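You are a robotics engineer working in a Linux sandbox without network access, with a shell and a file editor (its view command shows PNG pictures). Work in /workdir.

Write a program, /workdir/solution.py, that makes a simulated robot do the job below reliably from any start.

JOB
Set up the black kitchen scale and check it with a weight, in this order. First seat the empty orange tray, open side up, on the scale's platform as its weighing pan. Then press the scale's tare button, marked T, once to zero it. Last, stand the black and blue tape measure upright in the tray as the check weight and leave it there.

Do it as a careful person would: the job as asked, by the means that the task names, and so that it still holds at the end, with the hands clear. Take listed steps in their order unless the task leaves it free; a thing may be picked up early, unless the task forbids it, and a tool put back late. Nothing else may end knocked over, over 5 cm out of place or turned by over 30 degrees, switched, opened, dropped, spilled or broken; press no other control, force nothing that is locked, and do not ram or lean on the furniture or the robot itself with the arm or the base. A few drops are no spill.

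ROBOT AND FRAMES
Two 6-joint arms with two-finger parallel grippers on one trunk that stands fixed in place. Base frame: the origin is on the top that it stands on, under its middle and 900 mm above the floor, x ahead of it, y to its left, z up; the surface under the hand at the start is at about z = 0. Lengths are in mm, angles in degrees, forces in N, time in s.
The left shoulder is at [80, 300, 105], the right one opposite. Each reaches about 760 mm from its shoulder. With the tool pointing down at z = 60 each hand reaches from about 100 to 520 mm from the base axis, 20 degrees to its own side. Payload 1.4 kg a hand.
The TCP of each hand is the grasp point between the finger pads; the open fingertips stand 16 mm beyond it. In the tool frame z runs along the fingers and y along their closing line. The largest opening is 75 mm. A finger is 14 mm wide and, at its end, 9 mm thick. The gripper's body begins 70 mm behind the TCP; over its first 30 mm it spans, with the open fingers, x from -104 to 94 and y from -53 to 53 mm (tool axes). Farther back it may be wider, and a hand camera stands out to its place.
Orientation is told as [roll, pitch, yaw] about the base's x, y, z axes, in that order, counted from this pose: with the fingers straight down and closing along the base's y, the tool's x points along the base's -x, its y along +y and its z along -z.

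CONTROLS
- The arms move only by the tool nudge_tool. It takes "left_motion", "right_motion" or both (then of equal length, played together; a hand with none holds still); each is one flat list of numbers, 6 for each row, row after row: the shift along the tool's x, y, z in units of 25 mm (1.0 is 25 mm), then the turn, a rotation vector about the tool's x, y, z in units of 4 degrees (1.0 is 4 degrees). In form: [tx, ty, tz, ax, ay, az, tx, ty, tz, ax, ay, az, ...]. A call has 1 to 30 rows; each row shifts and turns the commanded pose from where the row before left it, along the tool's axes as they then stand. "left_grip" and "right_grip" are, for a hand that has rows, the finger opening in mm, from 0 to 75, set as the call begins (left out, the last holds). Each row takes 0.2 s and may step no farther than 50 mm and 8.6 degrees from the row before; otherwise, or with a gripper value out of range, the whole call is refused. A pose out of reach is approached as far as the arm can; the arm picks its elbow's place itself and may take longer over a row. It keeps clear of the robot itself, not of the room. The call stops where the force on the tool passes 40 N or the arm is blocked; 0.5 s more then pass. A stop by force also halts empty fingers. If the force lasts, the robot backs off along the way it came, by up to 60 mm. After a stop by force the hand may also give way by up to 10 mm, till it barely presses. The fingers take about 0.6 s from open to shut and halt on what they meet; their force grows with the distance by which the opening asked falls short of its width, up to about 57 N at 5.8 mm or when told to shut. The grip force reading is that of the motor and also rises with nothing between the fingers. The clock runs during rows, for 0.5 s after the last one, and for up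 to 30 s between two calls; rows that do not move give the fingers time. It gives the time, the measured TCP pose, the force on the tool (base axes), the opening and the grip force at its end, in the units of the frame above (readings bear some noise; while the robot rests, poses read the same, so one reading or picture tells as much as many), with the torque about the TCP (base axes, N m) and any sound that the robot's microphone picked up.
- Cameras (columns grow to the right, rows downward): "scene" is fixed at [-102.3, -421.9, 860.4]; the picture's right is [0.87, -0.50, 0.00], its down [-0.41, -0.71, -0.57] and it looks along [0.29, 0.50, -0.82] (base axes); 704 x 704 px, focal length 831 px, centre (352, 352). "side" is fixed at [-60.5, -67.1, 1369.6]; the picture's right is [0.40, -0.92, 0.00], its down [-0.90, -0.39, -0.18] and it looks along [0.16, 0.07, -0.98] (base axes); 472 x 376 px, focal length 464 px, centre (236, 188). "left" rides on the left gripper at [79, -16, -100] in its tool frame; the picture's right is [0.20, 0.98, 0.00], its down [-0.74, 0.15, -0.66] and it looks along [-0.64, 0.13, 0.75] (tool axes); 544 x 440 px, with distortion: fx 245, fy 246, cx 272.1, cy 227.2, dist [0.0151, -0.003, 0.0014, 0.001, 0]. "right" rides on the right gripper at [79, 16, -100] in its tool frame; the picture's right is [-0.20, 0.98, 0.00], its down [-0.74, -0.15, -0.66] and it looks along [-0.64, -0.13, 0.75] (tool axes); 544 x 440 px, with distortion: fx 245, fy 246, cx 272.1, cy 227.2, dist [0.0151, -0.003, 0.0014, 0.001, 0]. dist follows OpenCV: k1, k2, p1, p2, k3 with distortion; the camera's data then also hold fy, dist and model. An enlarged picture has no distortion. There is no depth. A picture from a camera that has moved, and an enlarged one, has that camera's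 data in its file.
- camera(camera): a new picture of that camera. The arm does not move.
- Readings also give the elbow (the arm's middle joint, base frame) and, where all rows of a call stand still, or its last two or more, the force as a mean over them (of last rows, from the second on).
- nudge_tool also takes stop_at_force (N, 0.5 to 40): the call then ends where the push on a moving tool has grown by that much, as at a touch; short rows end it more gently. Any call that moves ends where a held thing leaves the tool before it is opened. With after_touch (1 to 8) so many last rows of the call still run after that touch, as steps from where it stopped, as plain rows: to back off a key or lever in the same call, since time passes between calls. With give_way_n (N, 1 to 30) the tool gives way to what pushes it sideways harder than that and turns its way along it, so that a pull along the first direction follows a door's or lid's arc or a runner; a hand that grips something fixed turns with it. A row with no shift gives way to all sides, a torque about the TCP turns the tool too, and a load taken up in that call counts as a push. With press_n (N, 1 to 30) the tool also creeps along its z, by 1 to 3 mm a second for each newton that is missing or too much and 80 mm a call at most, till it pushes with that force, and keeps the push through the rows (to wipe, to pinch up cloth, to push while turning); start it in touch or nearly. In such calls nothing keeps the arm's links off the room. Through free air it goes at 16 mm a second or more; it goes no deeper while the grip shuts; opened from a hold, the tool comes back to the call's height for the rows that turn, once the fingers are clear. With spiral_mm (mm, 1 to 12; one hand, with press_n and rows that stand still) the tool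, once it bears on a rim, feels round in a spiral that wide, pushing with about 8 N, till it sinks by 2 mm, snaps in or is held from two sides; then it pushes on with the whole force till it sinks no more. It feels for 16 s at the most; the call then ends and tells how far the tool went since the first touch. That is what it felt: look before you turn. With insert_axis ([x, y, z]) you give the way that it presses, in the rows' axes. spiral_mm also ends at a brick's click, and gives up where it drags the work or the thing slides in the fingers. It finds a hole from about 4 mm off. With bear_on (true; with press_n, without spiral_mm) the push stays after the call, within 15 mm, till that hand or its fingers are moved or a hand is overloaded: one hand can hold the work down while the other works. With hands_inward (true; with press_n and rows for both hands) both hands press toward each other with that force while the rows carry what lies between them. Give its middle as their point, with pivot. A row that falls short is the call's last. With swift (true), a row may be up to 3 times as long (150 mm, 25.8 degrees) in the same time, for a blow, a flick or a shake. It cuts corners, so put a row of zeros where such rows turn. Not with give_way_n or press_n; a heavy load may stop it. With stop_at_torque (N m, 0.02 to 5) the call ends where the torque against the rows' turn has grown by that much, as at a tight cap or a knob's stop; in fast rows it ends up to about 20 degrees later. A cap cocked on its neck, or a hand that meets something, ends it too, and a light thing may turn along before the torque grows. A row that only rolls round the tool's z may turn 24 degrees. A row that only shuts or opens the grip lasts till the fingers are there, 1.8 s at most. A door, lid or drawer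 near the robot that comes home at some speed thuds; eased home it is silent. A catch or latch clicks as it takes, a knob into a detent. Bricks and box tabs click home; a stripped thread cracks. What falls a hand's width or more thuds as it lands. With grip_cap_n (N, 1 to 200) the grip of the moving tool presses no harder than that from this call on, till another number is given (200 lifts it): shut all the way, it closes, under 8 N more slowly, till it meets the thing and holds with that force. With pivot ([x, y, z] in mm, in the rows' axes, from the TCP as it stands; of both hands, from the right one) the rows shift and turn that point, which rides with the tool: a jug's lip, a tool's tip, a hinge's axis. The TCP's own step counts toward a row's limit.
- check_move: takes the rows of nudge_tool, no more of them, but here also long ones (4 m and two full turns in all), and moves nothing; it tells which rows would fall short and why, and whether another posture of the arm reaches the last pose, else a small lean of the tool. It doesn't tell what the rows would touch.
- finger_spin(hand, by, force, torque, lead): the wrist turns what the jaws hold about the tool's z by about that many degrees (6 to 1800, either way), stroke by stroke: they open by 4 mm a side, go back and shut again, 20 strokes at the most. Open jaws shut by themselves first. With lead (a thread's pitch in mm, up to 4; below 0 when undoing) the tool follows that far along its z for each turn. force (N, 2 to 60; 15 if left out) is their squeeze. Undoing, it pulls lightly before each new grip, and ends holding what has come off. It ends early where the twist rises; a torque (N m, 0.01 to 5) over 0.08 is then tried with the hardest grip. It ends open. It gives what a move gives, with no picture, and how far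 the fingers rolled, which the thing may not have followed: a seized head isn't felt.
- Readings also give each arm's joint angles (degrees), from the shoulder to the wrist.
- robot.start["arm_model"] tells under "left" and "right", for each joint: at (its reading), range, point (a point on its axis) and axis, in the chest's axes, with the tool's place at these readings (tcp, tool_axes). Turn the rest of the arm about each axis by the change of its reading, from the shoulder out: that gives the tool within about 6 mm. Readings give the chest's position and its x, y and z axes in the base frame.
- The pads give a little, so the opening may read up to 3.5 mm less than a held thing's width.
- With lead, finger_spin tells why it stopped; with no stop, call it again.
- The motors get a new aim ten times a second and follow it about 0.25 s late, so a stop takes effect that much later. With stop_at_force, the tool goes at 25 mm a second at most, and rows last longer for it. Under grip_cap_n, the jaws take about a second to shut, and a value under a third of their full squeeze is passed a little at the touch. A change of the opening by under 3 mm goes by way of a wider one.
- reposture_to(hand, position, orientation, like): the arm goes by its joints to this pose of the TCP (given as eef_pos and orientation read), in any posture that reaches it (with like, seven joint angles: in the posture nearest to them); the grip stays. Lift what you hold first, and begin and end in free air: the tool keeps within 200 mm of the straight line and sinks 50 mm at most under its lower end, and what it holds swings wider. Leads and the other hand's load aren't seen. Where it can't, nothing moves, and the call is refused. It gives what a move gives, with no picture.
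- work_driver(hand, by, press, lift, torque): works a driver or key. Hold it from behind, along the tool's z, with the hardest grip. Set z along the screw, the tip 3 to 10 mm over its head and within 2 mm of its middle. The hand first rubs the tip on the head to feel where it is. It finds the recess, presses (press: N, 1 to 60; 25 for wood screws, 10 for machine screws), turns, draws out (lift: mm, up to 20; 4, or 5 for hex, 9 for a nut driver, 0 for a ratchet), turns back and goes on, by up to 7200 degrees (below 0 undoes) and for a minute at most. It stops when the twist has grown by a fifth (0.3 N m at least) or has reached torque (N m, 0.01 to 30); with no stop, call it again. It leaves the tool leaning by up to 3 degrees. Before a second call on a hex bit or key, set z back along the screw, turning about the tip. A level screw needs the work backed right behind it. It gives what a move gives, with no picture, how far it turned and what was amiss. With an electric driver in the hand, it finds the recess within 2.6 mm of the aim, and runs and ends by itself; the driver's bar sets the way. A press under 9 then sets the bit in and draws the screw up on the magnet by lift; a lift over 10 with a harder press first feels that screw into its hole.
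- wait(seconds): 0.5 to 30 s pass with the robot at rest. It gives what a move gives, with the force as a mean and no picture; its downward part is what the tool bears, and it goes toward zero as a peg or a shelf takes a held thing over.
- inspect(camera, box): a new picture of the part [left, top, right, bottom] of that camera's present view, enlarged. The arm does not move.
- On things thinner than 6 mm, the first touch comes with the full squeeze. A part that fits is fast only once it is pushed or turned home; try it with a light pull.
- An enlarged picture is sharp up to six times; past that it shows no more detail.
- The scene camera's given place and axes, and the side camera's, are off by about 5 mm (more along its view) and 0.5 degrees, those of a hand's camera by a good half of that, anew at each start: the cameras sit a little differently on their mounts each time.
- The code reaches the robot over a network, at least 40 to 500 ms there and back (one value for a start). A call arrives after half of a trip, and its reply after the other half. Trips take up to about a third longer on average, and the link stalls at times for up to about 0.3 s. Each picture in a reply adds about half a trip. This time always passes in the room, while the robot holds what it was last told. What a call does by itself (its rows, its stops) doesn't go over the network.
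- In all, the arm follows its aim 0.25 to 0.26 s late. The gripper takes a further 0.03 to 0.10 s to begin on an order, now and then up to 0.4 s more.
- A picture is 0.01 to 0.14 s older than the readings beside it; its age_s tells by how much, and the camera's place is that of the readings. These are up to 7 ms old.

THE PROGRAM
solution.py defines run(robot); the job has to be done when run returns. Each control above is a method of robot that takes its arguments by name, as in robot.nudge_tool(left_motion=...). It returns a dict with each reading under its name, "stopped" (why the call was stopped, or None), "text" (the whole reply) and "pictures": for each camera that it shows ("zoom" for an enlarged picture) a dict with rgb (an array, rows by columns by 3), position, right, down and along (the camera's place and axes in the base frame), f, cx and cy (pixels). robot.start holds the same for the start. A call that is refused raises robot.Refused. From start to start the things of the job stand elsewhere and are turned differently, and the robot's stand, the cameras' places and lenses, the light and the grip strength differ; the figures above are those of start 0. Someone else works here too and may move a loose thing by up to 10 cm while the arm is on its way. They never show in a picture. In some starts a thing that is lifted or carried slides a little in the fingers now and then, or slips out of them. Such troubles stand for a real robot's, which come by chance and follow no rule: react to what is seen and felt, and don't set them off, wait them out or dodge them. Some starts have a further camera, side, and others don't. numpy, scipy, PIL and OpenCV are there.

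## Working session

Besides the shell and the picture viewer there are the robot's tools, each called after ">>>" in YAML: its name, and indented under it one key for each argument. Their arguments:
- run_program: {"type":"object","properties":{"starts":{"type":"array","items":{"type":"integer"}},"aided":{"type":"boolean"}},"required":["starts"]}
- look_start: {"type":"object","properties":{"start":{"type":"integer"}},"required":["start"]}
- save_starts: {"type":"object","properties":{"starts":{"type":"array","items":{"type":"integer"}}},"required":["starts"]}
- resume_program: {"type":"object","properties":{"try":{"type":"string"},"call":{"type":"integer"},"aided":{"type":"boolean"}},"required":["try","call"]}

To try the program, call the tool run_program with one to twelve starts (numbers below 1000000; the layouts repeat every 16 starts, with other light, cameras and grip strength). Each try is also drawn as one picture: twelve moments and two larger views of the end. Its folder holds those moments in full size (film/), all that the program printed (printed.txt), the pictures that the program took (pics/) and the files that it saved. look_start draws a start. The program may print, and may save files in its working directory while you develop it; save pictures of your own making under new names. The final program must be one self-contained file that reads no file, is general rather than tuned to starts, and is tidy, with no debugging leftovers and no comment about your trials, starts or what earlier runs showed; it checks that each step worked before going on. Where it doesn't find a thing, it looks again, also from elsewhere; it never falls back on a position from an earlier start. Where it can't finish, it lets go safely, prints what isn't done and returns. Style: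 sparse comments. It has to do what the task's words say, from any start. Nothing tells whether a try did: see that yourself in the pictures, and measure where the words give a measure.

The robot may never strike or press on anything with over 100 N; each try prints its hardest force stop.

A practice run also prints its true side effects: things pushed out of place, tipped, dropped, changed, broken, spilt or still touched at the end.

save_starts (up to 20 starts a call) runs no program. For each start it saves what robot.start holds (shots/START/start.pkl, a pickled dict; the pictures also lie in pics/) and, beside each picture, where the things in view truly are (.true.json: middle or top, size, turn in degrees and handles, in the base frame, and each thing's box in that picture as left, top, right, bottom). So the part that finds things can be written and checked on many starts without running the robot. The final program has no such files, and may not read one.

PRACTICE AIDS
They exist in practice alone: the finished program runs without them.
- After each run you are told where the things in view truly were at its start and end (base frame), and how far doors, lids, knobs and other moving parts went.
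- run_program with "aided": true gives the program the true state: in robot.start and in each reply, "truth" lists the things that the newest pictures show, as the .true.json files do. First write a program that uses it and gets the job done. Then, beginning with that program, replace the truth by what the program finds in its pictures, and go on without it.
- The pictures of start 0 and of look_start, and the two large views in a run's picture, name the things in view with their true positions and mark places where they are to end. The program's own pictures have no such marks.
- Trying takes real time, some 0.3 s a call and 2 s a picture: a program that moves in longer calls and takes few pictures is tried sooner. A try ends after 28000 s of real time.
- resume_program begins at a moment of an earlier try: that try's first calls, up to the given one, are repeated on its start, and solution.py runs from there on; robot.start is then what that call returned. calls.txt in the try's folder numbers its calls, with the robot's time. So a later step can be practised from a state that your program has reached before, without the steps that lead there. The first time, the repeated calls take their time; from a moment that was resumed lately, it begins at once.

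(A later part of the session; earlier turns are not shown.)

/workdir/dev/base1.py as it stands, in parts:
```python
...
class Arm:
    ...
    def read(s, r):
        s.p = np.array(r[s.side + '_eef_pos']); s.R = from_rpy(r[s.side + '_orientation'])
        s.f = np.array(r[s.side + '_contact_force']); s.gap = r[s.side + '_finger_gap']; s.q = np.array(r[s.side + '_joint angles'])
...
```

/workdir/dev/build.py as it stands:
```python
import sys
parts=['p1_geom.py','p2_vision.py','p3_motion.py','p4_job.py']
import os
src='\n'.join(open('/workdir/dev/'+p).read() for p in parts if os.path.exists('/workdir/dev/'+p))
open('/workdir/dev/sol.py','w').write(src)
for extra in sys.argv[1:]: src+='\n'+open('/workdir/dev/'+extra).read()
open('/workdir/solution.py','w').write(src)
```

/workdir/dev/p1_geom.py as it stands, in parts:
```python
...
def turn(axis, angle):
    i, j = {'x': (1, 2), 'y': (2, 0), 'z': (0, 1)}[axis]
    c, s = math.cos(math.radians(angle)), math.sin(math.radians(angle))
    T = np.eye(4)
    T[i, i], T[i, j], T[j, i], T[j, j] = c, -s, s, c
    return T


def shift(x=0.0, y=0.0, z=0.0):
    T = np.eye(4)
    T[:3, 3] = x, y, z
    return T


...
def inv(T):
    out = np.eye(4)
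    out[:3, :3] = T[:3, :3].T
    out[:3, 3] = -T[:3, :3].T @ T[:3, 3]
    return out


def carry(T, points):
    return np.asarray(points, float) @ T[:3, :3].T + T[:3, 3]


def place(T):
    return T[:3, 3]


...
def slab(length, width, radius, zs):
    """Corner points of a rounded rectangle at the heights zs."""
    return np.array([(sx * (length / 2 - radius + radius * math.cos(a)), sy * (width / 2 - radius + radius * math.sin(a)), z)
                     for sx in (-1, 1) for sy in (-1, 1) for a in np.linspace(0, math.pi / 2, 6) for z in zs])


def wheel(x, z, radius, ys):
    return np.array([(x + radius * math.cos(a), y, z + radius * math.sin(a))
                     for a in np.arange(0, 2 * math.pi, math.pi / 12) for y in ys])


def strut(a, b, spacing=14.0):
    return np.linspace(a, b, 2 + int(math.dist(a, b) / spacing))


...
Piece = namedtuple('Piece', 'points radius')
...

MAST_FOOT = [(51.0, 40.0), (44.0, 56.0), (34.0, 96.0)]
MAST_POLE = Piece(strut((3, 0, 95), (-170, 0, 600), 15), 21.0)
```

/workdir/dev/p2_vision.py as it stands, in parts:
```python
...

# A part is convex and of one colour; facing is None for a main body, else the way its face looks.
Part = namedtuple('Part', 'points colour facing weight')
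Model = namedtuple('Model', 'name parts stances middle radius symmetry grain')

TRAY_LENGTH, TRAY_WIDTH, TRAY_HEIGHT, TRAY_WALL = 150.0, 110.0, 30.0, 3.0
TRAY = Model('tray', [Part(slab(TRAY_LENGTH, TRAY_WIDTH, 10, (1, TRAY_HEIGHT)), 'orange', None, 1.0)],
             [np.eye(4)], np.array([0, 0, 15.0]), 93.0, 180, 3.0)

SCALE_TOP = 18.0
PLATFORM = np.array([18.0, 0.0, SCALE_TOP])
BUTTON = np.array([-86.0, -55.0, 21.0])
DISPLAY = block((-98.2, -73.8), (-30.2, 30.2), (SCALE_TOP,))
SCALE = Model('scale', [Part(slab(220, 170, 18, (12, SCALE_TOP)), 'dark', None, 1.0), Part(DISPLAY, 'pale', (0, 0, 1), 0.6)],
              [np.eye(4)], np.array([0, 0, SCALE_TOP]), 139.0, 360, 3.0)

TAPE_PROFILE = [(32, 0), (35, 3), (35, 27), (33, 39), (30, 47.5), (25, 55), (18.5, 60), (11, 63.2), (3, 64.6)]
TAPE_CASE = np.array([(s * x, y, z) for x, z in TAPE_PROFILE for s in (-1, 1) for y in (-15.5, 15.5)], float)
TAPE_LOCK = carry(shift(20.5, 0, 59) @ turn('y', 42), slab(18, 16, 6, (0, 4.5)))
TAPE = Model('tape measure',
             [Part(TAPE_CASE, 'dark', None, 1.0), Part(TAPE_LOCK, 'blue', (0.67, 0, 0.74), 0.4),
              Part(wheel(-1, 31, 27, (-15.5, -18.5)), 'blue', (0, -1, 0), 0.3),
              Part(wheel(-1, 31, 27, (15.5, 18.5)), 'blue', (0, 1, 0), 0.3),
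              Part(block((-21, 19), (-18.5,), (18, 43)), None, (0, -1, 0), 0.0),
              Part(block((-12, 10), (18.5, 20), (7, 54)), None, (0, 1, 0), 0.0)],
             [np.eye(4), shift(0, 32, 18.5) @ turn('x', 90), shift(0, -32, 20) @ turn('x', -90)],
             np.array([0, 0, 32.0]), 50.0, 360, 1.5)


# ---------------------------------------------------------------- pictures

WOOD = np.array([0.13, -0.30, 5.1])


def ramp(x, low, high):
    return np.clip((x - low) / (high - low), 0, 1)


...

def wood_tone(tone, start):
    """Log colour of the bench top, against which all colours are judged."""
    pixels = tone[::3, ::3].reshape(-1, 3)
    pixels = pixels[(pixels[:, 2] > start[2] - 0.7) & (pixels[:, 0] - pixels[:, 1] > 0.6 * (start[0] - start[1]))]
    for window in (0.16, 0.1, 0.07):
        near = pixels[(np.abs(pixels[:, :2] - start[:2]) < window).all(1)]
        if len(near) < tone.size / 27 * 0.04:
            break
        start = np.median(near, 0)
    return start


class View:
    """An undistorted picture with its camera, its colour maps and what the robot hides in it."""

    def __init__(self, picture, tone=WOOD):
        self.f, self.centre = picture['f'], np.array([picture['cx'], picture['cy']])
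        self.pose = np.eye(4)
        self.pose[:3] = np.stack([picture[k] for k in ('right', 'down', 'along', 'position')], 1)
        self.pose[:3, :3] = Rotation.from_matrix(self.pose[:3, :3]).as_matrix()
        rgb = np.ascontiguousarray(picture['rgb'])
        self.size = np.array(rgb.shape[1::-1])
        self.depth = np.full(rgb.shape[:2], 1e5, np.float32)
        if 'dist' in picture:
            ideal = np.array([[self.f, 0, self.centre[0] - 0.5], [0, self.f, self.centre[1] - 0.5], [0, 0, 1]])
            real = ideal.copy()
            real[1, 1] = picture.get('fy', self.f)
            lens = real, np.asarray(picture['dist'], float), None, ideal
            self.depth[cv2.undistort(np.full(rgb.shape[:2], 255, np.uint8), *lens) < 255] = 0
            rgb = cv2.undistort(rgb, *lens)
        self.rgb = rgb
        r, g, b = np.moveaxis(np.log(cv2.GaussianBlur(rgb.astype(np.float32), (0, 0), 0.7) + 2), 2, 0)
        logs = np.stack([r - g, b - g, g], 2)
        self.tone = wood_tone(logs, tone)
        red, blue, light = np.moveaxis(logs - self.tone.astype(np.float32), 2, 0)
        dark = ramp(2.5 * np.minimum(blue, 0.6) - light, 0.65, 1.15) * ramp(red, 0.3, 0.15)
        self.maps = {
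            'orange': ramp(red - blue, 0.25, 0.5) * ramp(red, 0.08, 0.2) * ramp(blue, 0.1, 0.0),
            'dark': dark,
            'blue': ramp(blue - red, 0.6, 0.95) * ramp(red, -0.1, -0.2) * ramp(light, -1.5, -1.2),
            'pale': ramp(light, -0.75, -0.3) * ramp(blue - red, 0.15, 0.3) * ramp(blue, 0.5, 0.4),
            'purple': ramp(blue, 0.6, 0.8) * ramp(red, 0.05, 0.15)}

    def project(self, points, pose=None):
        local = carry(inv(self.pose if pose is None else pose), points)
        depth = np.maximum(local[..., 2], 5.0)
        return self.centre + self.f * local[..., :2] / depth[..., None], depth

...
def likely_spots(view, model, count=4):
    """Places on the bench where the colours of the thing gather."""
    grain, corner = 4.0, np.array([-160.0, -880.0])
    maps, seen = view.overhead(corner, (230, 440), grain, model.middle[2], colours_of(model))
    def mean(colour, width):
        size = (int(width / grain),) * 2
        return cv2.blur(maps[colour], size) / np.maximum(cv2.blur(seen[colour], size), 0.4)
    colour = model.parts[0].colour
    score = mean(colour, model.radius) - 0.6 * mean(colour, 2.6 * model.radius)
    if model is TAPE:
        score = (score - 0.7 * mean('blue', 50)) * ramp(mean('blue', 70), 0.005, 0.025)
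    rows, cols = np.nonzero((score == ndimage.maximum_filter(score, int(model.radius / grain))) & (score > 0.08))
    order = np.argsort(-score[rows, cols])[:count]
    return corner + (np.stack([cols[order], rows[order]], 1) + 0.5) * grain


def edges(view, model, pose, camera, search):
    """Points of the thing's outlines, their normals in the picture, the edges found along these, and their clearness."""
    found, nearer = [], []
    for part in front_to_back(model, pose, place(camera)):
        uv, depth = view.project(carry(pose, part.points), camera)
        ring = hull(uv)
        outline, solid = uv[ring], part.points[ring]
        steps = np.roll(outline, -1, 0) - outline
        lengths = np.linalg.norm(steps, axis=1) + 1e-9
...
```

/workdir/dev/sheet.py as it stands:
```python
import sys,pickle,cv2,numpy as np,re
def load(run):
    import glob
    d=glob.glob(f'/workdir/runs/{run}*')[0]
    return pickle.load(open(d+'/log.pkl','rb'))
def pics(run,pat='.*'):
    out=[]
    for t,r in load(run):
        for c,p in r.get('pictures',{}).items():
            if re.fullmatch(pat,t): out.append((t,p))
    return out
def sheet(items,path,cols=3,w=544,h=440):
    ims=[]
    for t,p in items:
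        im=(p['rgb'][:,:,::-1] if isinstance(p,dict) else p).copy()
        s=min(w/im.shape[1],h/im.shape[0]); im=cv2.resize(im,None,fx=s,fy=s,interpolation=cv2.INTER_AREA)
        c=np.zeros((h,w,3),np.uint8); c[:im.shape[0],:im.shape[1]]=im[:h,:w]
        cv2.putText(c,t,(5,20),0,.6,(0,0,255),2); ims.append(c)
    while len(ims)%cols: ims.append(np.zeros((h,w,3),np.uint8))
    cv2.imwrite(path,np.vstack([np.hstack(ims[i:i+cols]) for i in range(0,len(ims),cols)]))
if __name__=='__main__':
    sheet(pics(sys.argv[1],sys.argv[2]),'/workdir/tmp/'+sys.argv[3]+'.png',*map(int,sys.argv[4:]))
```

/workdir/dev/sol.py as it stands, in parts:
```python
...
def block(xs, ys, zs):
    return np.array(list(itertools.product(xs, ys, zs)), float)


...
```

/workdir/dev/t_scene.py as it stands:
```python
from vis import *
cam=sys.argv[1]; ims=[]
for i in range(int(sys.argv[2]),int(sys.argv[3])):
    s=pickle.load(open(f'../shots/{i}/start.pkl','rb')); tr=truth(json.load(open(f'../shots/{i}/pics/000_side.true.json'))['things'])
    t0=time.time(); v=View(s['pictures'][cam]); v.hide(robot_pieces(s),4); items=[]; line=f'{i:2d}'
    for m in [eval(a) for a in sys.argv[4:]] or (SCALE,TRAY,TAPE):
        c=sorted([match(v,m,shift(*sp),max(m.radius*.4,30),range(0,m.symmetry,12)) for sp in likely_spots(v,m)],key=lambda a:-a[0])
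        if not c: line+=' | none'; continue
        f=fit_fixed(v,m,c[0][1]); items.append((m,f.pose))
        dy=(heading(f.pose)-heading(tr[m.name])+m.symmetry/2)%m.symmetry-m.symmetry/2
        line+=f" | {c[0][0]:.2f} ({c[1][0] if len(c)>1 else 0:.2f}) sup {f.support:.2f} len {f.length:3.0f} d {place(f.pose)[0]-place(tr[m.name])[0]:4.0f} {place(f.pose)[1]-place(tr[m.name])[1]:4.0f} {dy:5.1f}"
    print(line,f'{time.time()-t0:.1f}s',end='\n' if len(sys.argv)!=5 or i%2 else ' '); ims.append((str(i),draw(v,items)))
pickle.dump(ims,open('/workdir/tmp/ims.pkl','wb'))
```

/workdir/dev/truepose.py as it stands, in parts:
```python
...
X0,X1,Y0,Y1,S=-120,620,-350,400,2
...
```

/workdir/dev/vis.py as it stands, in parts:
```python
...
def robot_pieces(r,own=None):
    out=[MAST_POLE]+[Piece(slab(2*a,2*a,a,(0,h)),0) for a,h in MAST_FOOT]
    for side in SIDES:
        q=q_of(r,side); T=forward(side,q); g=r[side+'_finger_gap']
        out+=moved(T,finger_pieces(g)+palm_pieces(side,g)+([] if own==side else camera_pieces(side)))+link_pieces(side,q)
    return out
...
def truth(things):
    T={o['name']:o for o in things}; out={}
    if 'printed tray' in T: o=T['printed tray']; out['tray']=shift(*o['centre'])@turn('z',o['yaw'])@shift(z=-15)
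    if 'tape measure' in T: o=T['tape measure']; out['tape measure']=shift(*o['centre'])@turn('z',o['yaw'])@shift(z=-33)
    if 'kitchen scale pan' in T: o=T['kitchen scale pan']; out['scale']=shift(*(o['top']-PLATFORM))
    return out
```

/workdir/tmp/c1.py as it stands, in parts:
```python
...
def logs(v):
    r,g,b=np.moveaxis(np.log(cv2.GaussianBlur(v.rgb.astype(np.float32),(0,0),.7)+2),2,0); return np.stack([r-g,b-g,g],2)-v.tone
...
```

View /workdir/tmp/a.png

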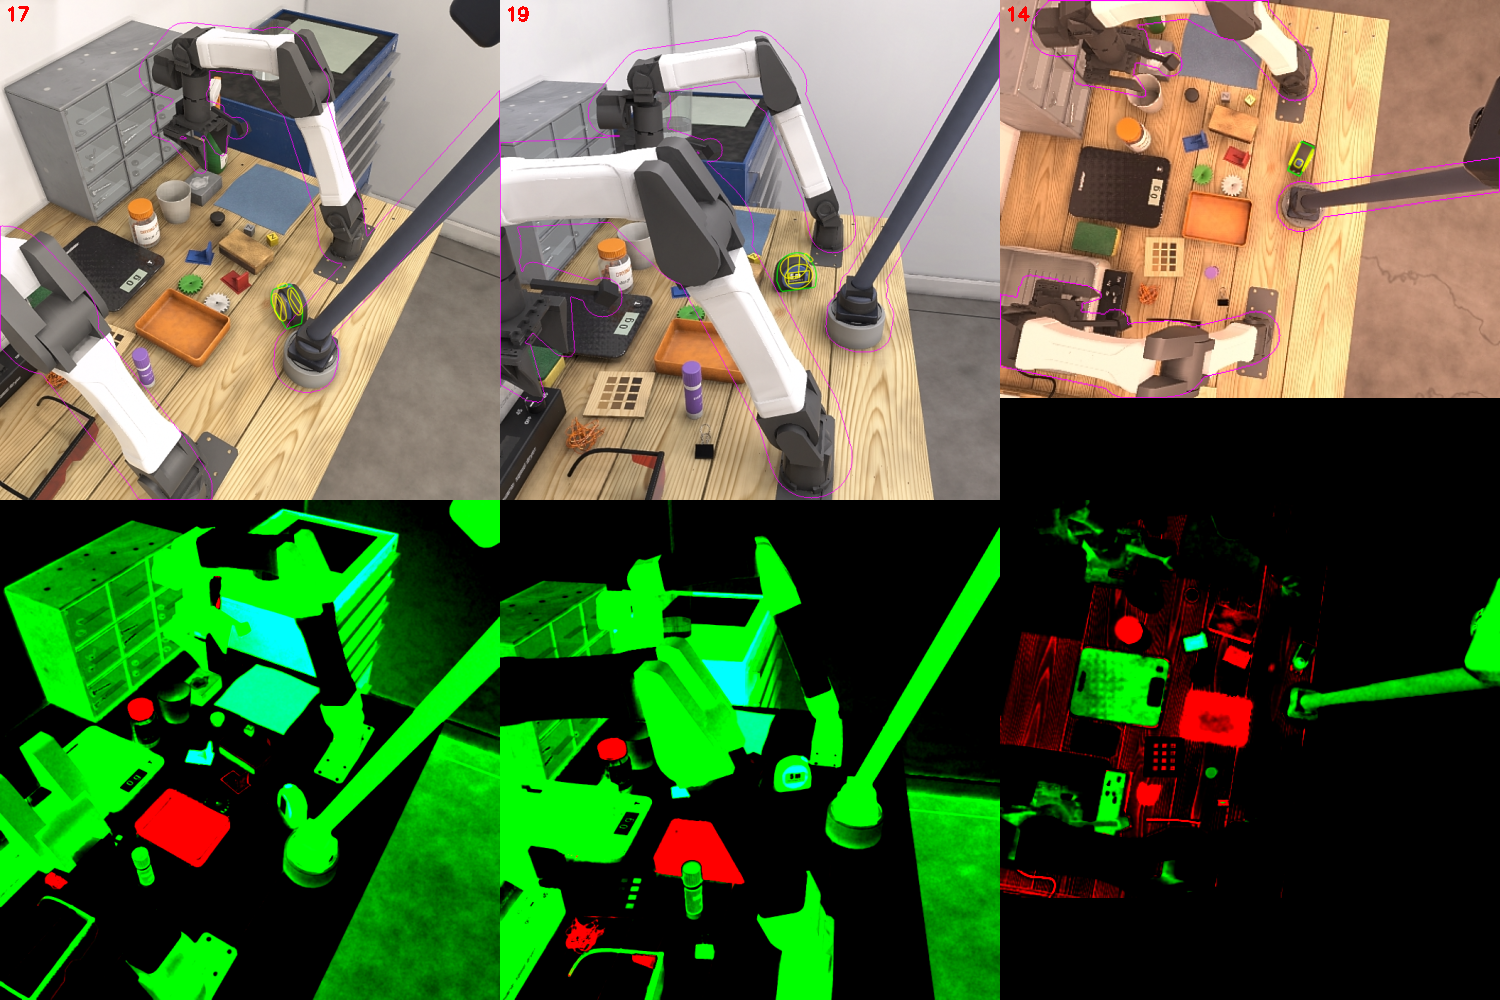

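```bash
cd /workdir/dev && python3 - <<'E'
s=open('p2_vision.py').read()
old=s[s.index("def wood_tone("):s.index("class View:")]
s=s.replace(old,'')
s=s.replace("WOOD = np.array([0.13, -0.30, 5.1])\n","BARE_BENCH = block(np.arange(-60, 160, 10), np.arange(-600, 600, 10), (0,))\nWOOD_OVER_GRIPPER = np.array([0.145, -0.31, 0.95])\n")
s=s.replace("def __init__(self, picture, tone=WOOD):","def __init__(self, picture, tone=None):")
s=s.replace("self.tone = wood_tone(logs, tone)","self.tone = self.wood_tone(logs, 'dist' in picture) if tone is None else tone")
s=s.replace("    def project(self, points, pose=None):",'''    def wood_tone(self, logs, on_hand):
        """Log colour of the bench top, against which all colours are judged."""
        if not on_hand:
            uv = self.project(BARE_BENCH)[0].astype(int)
            pixels = logs[tuple(uv[((uv >= 0) & (uv < self.size)).all(1)].T[::-1])]
            yellow = pixels[:, 0] - pixels[:, 1]
            return np.median(pixels[yellow > np.percentile(yellow, 75) - 0.15], 0)
        tone = np.median(logs[385:435, 200:350].reshape(-1, 3), 0) + WOOD_OVER_GRIPPER
        pixels = logs[::3, ::3].reshape(-1, 3)
        for _ in range(3):
            near = pixels[(np.abs(pixels - tone) < (0.08, 0.11, 0.6)).all(1)]
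            if len(near) > 0.04 * len(pixels):
                tone = np.median(near, 0)
        return tone

    def project(self, points, pose=None):''')
old=s[s.index("    if model is TAPE:"):s.index("def edges(")]
new='''    if model is TAPE:
        score = (mean('dark', 70) - 0.6 * mean('dark', 140) - 0.5 * mean('blue', 70)) * ramp(mean('blue', 60), 0.005, 0.03)
    spots = []
    while len(spots) < count and score.max() > 0.06:
        row, col = np.unravel_index(np.argmax(score), score.shape)
        spots.append(corner + (col + 0.5, row + 0.5) * np.array(grain))
        cv2.circle(score, (int(col), int(row)), int((model.radius + 20) / grain), 0, -1)
    return spots


'''
s=s.replace(old,new)
open('p2_vision.py','w').write(s)
s=open('t_scene.py').read()
s=s.replace("max(m.radius*.4,30)","45")
open('t_scene.py','w').write(s)
E
python3 build.py; (python3 t_scene.py scene 0 32 TAPE > /tmp/o1 &  python3 t_scene.py side 0 32 TAPE >/tmp/o2; wait); cat /tmp/o1 /tmp/o2 | sed 's/sup//g;s/len//g;s/  */ /g'
```

```text
 0 | 0.67 (0.43) 0.77 241 d 1 4 1.1 3.6s 1 | 0.80 (0.28) 0.99 417 d 8 3 -2.0 3.6s
 2 | 0.70 (0.28) 0.78 281 d -3 -8 -0.6 4.8s 3 | 0.78 (0.28) 0.98 412 d 1 -2 0.6 4.6s
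 4 | 0.74 (0.42) 0.97 393 d -10 -4 -1.8 3.2s 5 | 0.69 (0.46) 0.82 313 d -6 -5 -0.5 3.2s
 6 | 0.73 (0.42) 0.83 323 d -1 10 2.6 3.5s 7 | 0.68 (0.49) 0.81 280 d 4 -11 0.9 4.0s
 8 | 0.68 (0.27) 0.80 223 d 3 4 -1.0 3.7s 9 | 0.75 (0.29) 0.91 307 d -12 3 0.8 3.7s
10 | 0.73 (0.28) 0.89 173 d 1 7 -0.1 2.7s 11 | 0.50 (0.20) 0.56 56 d 237 -47 104.3 3.0s
12 | 0.61 (0.36) 0.76 240 d -2 -5 -0.7 3.7s 13 | 0.71 (0.53) 0.78 277 d -15 -3 0.4 3.0s
14 | 0.77 (0.49) 0.92 296 d -3 -14 0.2 3.5s 15 | 0.69 (0.40) 0.83 171 d 0 -6 2.8 3.8s
16 | 0.71 (0.21) 0.76 238 d -4 12 0.7 3.5s 17 | 0.64 (0.40) 0.77 178 d -10 -5 -1.1 3.7s
18 | 0.71 (0.46) 0.83 314 d 7 1 -1.1 4.1s 19 | 0.67 (0.46) 0.79 318 d 8 5 3.2 3.6s
20 | 0.76 (0.29) 0.97 386 d -5 -10 -1.6 3.3s 21 | 0.65 (0.37) 0.78 148 d -10 -6 1.8 4.1s
22 | 0.77 (0.38) 0.92 345 d -8 1 1.5 4.0s 23 | 0.76 (0.35) 0.96 360 d -3 2 -0.1 2.7s
24 | 0.77 (0.33) 0.98 374 d -1 -22 0.2 4.1s 25 | 0.66 (0.25) 0.74 282 d 2 -11 -4.0 2.7s
26 | 0.79 (0.30) 0.91 347 d 3 -14 1.7 3.1s 27 | 0.76 (0.36) 1.00 113 d -18 -6 -0.8 3.4s
28 | 0.64 (0.44) 0.79 253 d -1 1 -0.7 3.1s 29 | 0.74 (0.30) 0.80 278 d 2 13 -0.2 3.2s
30 | 0.70 (0.41) 0.72 234 d 5 0 -2.1 2.8s 31 | 0.78 (0.44) 0.93 345 d 4 5 1.0 2.6s
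 0 | 0.52 (0.24) 0.45 156 d 6 -1 6.1 4.4s 1 | 0.52 (0.25) 0.47 158 d -2 0 2.4 4.2s
 2 | 0.66 (0.43) 0.75 242 d 3 -3 0.5 2.4s 3 | 0.47 (0.42) 0.44 143 d -2 -5 -5.2 4.2s
 4 | 0.56 (0.26) 0.50 165 d -3 8 1.8 4.6s 5 | 0.45 (0.35) 0.48 166 d 4 3 7.4 3.5s
 6 | 0.52 (0.43) 0.46 152 d 8 7 -0.2 3.5s 7 | 0.65 (0.29) 0.58 224 d 8 -1 -0.4 3.7s
 8 | 0.59 (0.27) 0.59 217 d 4 -8 -3.4 3.4s 9 | 0.55 (0.32) 0.48 166 d 1 -1 -4.4 3.5s
10 | 0.69 (0.34) 0.70 245 d 4 6 1.6 2.9s 11 | 0.48 (0.31) 0.30 90 d -2 -2 -2.7 3.8s
12 | 0.53 (0.28) 0.49 172 d -5 -3 1.4 3.3s 13 | 0.54 (0.33) 0.43 143 d -1 -9 3.0 3.7s
14 | 0.43 (0.27) 0.34 130 d -5 -1 -2.4 4.0s 15 | 0.53 (0.32) 0.44 156 d 3 -4 -3.7 3.5s
16 | 0.74 (0.25) 0.80 269 d 4 -7 2.2 2.9s 17 | 0.53 (0.42) 0.50 164 d -1 8 -6.1 2.8s
18 | 0.59 (0.39) 0.61 210 d 1 5 1.7 3.3s 19 | 0.65 (0.31) 0.67 235 d -4 -4 -1.0 2.8s
20 | 0.54 (0.28) 0.54 189 d -1 -3 3.7 2.8s 21 | 0.57 (0.44) 0.44 156 d -7 1 -5.0 3.8s
22 | 0.48 (0.30) 0.45 148 d -1 -9 -3.3 3.6s 23 | 0.57 (0.55) 0.49 179 d 1 3 -1.4 2.8s
24 | 0.47 (0.42) 0.46 158 d -2 2 4.0 3.4s 25 | 0.46 (0.29) 0.35 127 d 1 2 5.8 2.7s
26 | 0.54 (0.43) 0.50 175 d 2 4 -3.4 2.8s 27 | 0.44 (0.40) 0.44 151 d 3 -3 1.6 3.5s
28 | 0.67 (0.36) 0.74 262 d 6 -1 -2.5 2.8s 29 | 0.64 (0.33) 0.68 218 d 1 -3 2.3 2.9s
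30 | 0.51 (0.45) 0.35 129 d 5 7 6.1 2.8s 31 | 0.66 (0.35) 0.72 257 d 2 -0 -0.4 2.7s
```

```bash
cd /workdir/dev && python3 - <<'E'
from vis import *
L=S.load('004'); print([t for t,r in L if r.get('pictures')]); r=[r for t,r in L if r.get('pictures')][0]; print(list(r.keys())); print({k:v for k,v in list(r['pictures'].values())[0].items() if k!='rgb'})
T=pickle.load(open('true_004.pkl','rb')); print(type(T), list(T)[:3] if isinstance(T,dict) else T[0].__class__); 
k=list(T)[0]; print([type(a) for a in T[k]] if isinstance(T,dict) else '')
E
cat fitq.py; python3 sheet.py 004 '[LR][0-9]' a 5 380 308
```

```text
['scene', 'side', 'mosaic', 'mosaic', 'mosaic', 'mosaic', 'mosaic', 'mosaic', 'mosaic', 'mosaic', 'mosaic', 'ztape', 'ztray', 'zscale', 'L0', 'L1', 'L2', 'L3', 'L4', 'L5', 'L6', 'L7', 'L8', 'L9', 'Lside', 'R0', 'R1', 'R2', 'R3', 'R4', 'R5', 'R6', 'R6z', 'R7', 'R7z', 'R8', 'R8z', 'R9']
['stopped', 'text', 'taken', 'truth', 'pictures']
{'position': array([-102.3, -421.9,  860.4]), 'right': array([ 0.9, -0.5,  0. ]), 'down': array([-0.4, -0.7, -0.6]), 'along': array([ 0.3,  0.5, -0.8]), 'f': 830.9, 'cx': 352.0, 'cy': 352.0, 'age_s': 0.078}
<class 'dict'> ['L0', 'L1', 'L2']
[<class 'str'>, <class 'str'>, <class 'str'>, <class 'str'>, <class 'str'>, <class 'str'>, <class 'str'>, <class 'str'>, <class 'str'>, <class 'str'>, <class 'str'>]
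from truepose import *
from scipy.optimize import least_squares
T=pickle.load(open('true_004.pkl','rb'))
for side,tags in (('left',['L0','L1','L2','L3','L4','L7']),('right',['R0','R1','R2','R3','R4','R5','R7','R9'])):
    D=[];last=None
    for t,r in load('004'):
        if 'time_s' in r: last=r
        if t in tags and side in r.get('pictures',{}):
            c=r['pictures'][side]; p=np.array(last[side+'_eef_pos']); R=from_rpy(last[side+'_orientation'])
            D.append((ik(side,p,R),R.T@(c['position']-p),R.T@camR(c),T[t]['position'],camR(T[t])))
    def res(x,show=False):
        o=[]
        for q,cp,cR,tp,tR in D:
            p,R=fk(side,q+x[:6]); e=np.r_[p+R@(cp+x[6:9])-tp,Rot.from_matrix(R@cR@tR.T).as_rotvec(degrees=True)*3]
            if show: print('  ',e[:3],e[3:]/3)
            o.append(e)
        return np.r_[np.concatenate(o),x[:6]/3,x[6:]/2]
    x=least_squares(res,np.zeros(9)).x; print(side,x); res(x,True)
```

View /workdir/tmp/a.png

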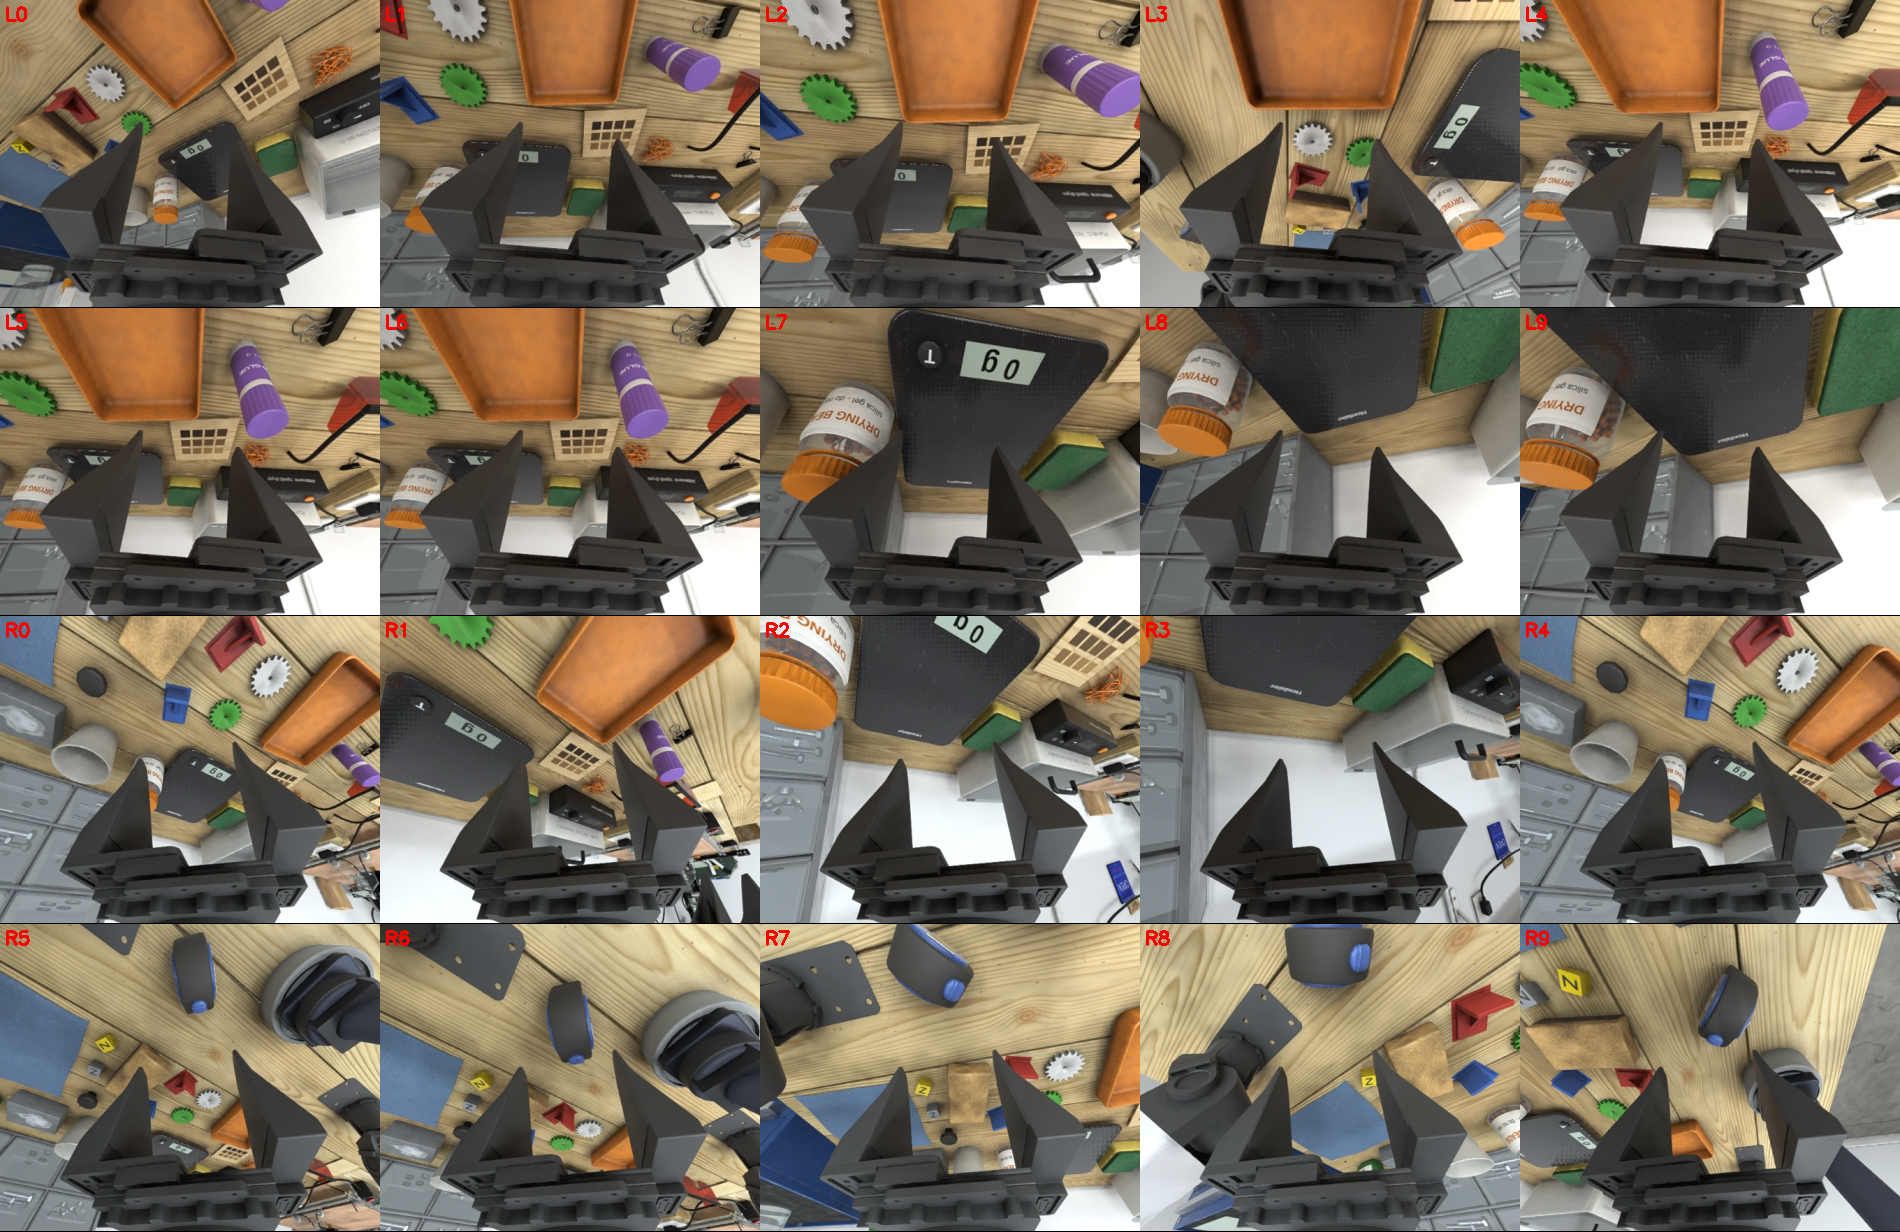

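```bash
cd /workdir && python3 - <<'E'
import json
for o in json.load(open('shots/0/pics/000_side.true.json'))['things']: print({k:v for k,v in o.items() if k not in('box',)})
E
```

```text
{'name': 'printed tray', 'centre': [219.0, 134.0, 15.0], 'size': [150.0, 110.0, 30.0], 'yaw': 7.0, 'tilt': 0, 'foot_top_z': [0.0, 30.0]}
{'name': 'kitchen scale pan', 'top': [498.0, 70.0, 18.0], 'size': [146.0, 140.0], 'yaw': -90.0}
{'name': 'kitchen scale tare button', 'centre': [394.0, 15.0, 19.0], 'handles': [[394.0, 15.0, 21.0]], 'moves': 'slides', 'axis': [0.0, 0.0, -1.0], 'now': -0.0, 'shut_open': [0.0, 2.0]}
{'name': 'tape measure', 'centre': [60.0, -126.0, 33.0], 'size': [72.0, 32.0, 67.0], 'yaw': 47.0, 'tilt': 1, 'foot_top_z': [0.0, 67.0]}
{'name': 'dryer heat dial', 'centre': [432.0, 300.0, 57.0], 'handles': [[432.0, 300.0, 58.0]], 'moves': 'turns', 'axis': [0.0, 0.0, -1.0], 'pivot': [432.0, 300.0, 50.0], 'now': 0.0, 'shut_open': [0.0, 180.0]}
{'name': 'failed print', 'centre': [370.0, 303.0, 9.0], 'size': [47.0, 47.0, 19.0], 'yaw': -90.0, 'tilt': 1, 'foot_top_z': [-1.0, 20.0]}
{'name': 'printed knob', 'centre': [350.0, -175.0, 13.0], 'size': [36.0, 36.0, 26.0], 'yaw': 132.0, 'tilt': 0, 'foot_top_z': [0.0, 26.0]}
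{'name': 'printed block', 'centre': [450.0, -250.0, 18.0], 'size': [90.0, 70.0, 35.0], 'yaw': -90.0, 'tilt': 0, 'foot_top_z': [0.0, 35.0]}
{'name': 'printed cup', 'centre': [450.0, -150.0, 38.0], 'size': [80.0, 78.0, 75.0], 'yaw': -90.0, 'tilt': 0, 'foot_top_z': [0.0, 75.0]}
{'name': 'scorched coaster', 'centre': [350.0, 215.0, 3.0], 'size': [90.0, 90.0, 6.0], 'yaw': -82.0, 'tilt': 0, 'foot_top_z': [0.0, 6.0]}
{'name': 'dryer start button', 'centre': [435.0, 430.0, 53.0], 'handles': [[435.0, 430.0, 55.0]], 'moves': 'slides', 'axis': [0.0, 0.0, -1.0], 'now': -0.0, 'shut_open': [0.0, 2.0]}
{'name': 'printed cube', 'centre': [270.0, -185.0, 10.0], 'size': [20.0, 20.0, 20.0], 'yaw': 95.0, 'tilt': 0, 'foot_top_z': [0.0, 20.0]}
{'name': 'glass cleaner bottle', 'centre': [480.0, -370.0, 112.0], 'size': [99.0, 52.0, 225.0], 'yaw': 110.0, 'tilt': 0, 'foot_top_z': [0.0, 225.0]}
{'name': 'sponge', 'centre': [510.0, 198.0, 16.0], 'corners': [[556.0, 226.0, 3.0], [466.0, 229.0, 3.0], [464.0, 170.0, 3.0], [554.0, 166.0, 17.0]], 'top_z': 32.0}
{'name': 'glue stick cap', 'centre': [230.0, 230.0, 79.0], 'size': [26.0, 26.0, 26.0], 'yaw': -90.0, 'tilt': 0, 'foot_top_z': [66.0, 92.0]}
{'name': 'spool dryer', 'centre': [559.0, 360.0, 46.0], 'size': [236.0, 288.0, 92.0], 'yaw': -90.0, 'tilt': 0, 'foot_top_z': [0.0, 92.0]}
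```

```bash
cd /workdir/dev && python3 - <<'E'
s=open('p1_geom.py').read()
s=s[:s.index("MAST_FOOT")]+'''def spheres(pieces):
    return np.vstack([p.points for p in pieces]), np.concatenate([np.full(len(p.points), p.radius) for p in pieces])


# A solid is an upright box with rounded edges; with a wall it is a hollow one.
Solid = namedtuple('Solid', 'length width radius height wall')


def distance(solid, pose, points):
    x, y, z = carry(inv(pose), points).T
    a, b = np.abs(x) - solid.length / 2 + solid.radius, np.abs(y) - solid.width / 2 + solid.radius
    level = np.hypot(np.maximum(a, 0), np.maximum(b, 0)) + np.minimum(np.maximum(a, b), 0) - solid.radius
    if solid.wall:
        level = np.abs(level + solid.wall / 2) - solid.wall / 2
    upright = np.abs(z - solid.height / 2) - solid.height / 2
    return np.hypot(np.maximum(level, 0), np.maximum(upright, 0)) + np.minimum(np.maximum(level, upright), 0)


def post(radius, height):
    return Solid(2 * radius, 2 * radius, radius, height, 0)


MAST_FOOT = [post(51, 40), post(44, 56), post(34, 96)]
MAST_POLE = [Piece(strut((3, 0, 95), (-140, 0, 510), 20), 21.0), Piece(strut((-140, 0, 510), (-150, 0, 620), 20), 24.0)]
MAST = MAST_POLE + [Piece(slab(s.length, s.width, s.radius, (0, s.height)), 0.0) for s in MAST_FOOT]
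'''
open('p1_geom.py','w').write(s)
s=open('p2_vision.py').read()
old=s[s.index("# A part is convex"):s.index("# ---------------------------------------------------------------- pictures")]
new='''# A part is convex and of one colour; facing is None for a main body, else the way its face looks.
Part = namedtuple('Part', 'points colour facing weight')
Model = namedtuple('Model', 'name parts solid stances middle radius symmetry grain')
UPRIGHT = np.eye(4)

TRAY_FLOOR = 3.0
TRAY = Model('tray', [Part(slab(150, 110, 10, (1, 30)), 'orange', None, 1.0)],
             Solid(150, 110, 10, 30, 3), [UPRIGHT], np.array([0, 0, 15.0]), 93.0, 180, 3.0)

PLATFORM = shift(18, 0, 18)
BUTTON = shift(-86, -55, 21)
DISPLAY = block((-98.2, -73.8), (-30.2, 30.2), (18,))
SCALE = Model('scale', [Part(slab(220, 170, 18, (12, 18)), 'dark', None, 1.0), Part(DISPLAY, 'pale', (0, 0, 1), 0.6)],
              Solid(220, 170, 18, 18, 0), [UPRIGHT], np.array([0, 0, 18.0]), 139.0, 360, 3.0)

TAPE_PROFILE = [(32, 0), (35, 3), (35, 27), (33, 39), (30, 47.5), (25, 55), (18.5, 60), (11, 63.2), (3, 64.6)]
TAPE = Model('tape measure',
             [Part(np.array([(s * x, y, z) for x, z in TAPE_PROFILE for s in (-1, 1) for y in (-15.5, 15.5)]), 'dark', None, 1.0),
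              Part(carry(shift(20.5, 0, 59) @ turn('y', 42), slab(18, 16, 6, (0, 4.5))), 'blue', (0.67, 0, 0.74), 0.4),
              Part(wheel(-1, 31, 27, (-15.5, -18.5)), 'blue', (0, -1, 0), 0.3),
              Part(wheel(-1, 31, 27, (15.5, 18.5)), 'blue', (0, 1, 0), 0.3),
              Part(block((-21, 19), (-18.5,), (18, 43)), None, (0, -1, 0), 0.0),
              Part(block((-12, 10), (18.5, 20), (7, 54)), None, (0, 1, 0), 0.0)],
             Solid(71, 37, 3, 66, 0), [UPRIGHT, shift(0, 32, 17) @ turn('x', 90), shift(0, -32, 17) @ turn('x', -90)],
             np.array([0, 0, 32.0]), 50.0, 360, 1.5)

# Tall things on the bench that the hands have to pass.
GLUE_STICK = Model('glue stick', [Part(slab(25, 25, 12.5, (10, 92)), 'purple', None, 1.0)],
                   post(14, 93), [UPRIGHT], np.array([0, 0, 50.0]), 30.0, 1, 2.0)
JAR = Model('jar', [Part(slab(56, 56, 28, (86, 102)), 'orange', None, 1.0)],
            post(33, 103), [UPRIGHT], np.array([0, 0, 95.0]), 35.0, 1, 2.0)


'''
s=s.replace(old,new)
open('p2_vision.py','w').write(s)
s=open('vis.py').read()
s=s.replace("out=[MAST_POLE]+[Piece(slab(2*a,2*a,a,(0,h)),0) for a,h in MAST_FOOT]","out=list(MAST)").replace("o['top']-PLATFORM","o['top']-place(PLATFORM)")
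s=s.replace("    return out\n","    return out\n",1)
s=s.replace("    if 'kitchen scale pan' in T:","    if 'kitchen scale pan' in T: out['jar']=shift(*T['kitchen scale pan']['top'])@shift(-38,-120,-18); out['glue stick']=shift(*T['kitchen scale pan']['top'])@shift(-268,160,-18)\n    if 'kitchen scale pan' in T:")
open('vis.py','w').write(s)
E
python3 build.py; (python3 t_scene.py scene 0 16 JAR GLUE_STICK > /tmp/o1 &  python3 t_scene.py side 0 16 JAR GLUE_STICK >/tmp/o2; wait); cat /tmp/o1 /tmp/o2 | sed 's/sup//g;s/len//g;s/  */ /g'
```

```text
 0 | 0.81 (0.43) 0.97 126 d 0 3 0.5 | 0.65 (0.62) 0.88 158 d 1 8 0.1 0.2s
 1 | 0.42 (0.41) 0.35 58 d -255 321 -0.4 | 0.65 (0.63) 0.62 123 d 14 9 -0.0 0.3s
 2 | 0.86 (0.43) 0.99 172 d -5 -4 -0.1 | 0.65 (0.60) 0.84 125 d -4 -7 0.3 0.2s
 3 | 0.86 (0.45) 0.97 166 d -2 0 0.4 | none 0.2s
 4 | 0.37 (0.34) 0.41 69 d -330 37 0.4 | 0.58 (0.57) 0.67 134 d -11 -2 -0.3 0.3s
 5 | 0.43 (0.42) 0.45 78 d -307 130 0.3 | 0.62 (0.59) 0.88 155 d -8 -5 -0.2 0.2s
 6 | 0.50 (0.40) 0.61 27 d -260 466 0.5 | 0.67 (0.65) 0.88 175 d 2 16 -0.1 0.3s
 7 | 0.64 (0.63) 0.42 32 d -199 303 0.1 | none 0.2s
 8 | 0.42 (0.41) 0.32 57 d -258 82 0.4 | 0.57 (0.53) 0.43 78 d 6 9 -0.4 0.2s
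 9 | 0.86 (0.42) 1.00 174 d -13 2 -0.2 | 0.75 (0.72) 0.92 79 d -10 6 0.2 0.2s
10 | 0.42 (0.42) 0.34 57 d -94 277 -0.2 | 0.60 (0.57) 0.62 112 d 2 16 -0.2 0.2s
11 | 0.85 (0.44) 0.92 167 d -2 -3 -0.2 | 0.48 (0.45) 0.36 66 d -1 2 0.3 0.2s
12 | 0.86 (0.44) 0.97 163 d -3 -6 -0.2 | none 0.2s
13 | 0.91 (0.41) 1.00 114 d -17 -0 -0.5 | 0.64 (0.61) 0.81 139 d -20 0 -0.1 0.2s
14 | 0.69 (0.50) 1.00 52 d -6 -19 0.1 | 0.67 (0.62) 0.86 167 d -4 -14 -0.3 0.2s
15 | 0.85 (0.43) 0.94 151 d -1 -2 -0.2 | none 0.2s
 0 | 0.86 (0.57) 0.94 172 d 3 2 -0.5 | 0.34 (0.00) 0.25 31 d 2 -2 0.1 0.2s
 1 | 0.86 (0.41) 0.89 161 d -2 2 0.2 | 0.41 (0.00) 0.33 36 d -2 -1 0.2 0.2s
 2 | 0.87 (0.42) 0.89 164 d 3 -4 0.3 | 0.49 (0.46) 0.19 29 d 2 -2 -0.5 0.2s
 3 | 0.86 (0.46) 0.83 153 d -2 -2 -0.4 | 0.39 (0.00) 0.31 39 d -6 -3 -0.0 0.2s
 4 | 0.83 (0.41) 0.69 125 d -5 10 -0.4 | 0.35 (0.00) 0.00 0 d -6 42 0.0 0.2s
 5 | 0.85 (0.57) 0.76 140 d 3 8 -0.1 | 0.26 (0.00) 0.17 21 d -0 1 0.4 0.1s
 6 | 0.87 (0.41) 0.89 164 d 4 9 0.3 | 0.33 (0.31) 0.27 42 d -1 3 0.5 0.2s
 7 | 0.87 (0.45) 0.87 156 d 8 2 0.2 | 0.39 (0.00) 0.23 31 d 8 5 0.2 0.2s
 8 | 0.85 (0.61) 0.83 148 d 3 -9 0.1 | 0.43 (0.00) 0.32 39 d 3 -8 -0.0 0.2s
 9 | 0.86 (0.46) 0.87 159 d 0 -2 0.3 | 0.41 (0.00) 0.31 36 d 2 -5 0.2 0.2s
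10 | 0.87 (0.42) 0.86 156 d 4 4 0.5 | none 0.2s
11 | 0.82 (0.41) 0.66 120 d -5 -1 0.4 | 0.45 (0.00) 0.90 19 d 4 5 0.5 0.2s
12 | 0.85 (0.40) 0.79 146 d -4 -1 0.5 | 0.31 (0.00) 0.00 0 d -10 50 0.0 0.1s
13 | 0.84 (0.58) 0.76 138 d -4 -4 -0.3 | 0.36 (0.00) 0.29 36 d -8 -7 -0.0 0.2s
14 | 0.86 (0.51) 0.89 164 d -5 1 0.0 | 0.44 (0.00) 0.36 34 d -7 -5 0.2 0.2s
15 | 0.86 (0.43) 0.86 156 d -0 -1 0.2 | 0.29 (0.00) 0.19 26 d -3 -6 -0.3 0.2s
```

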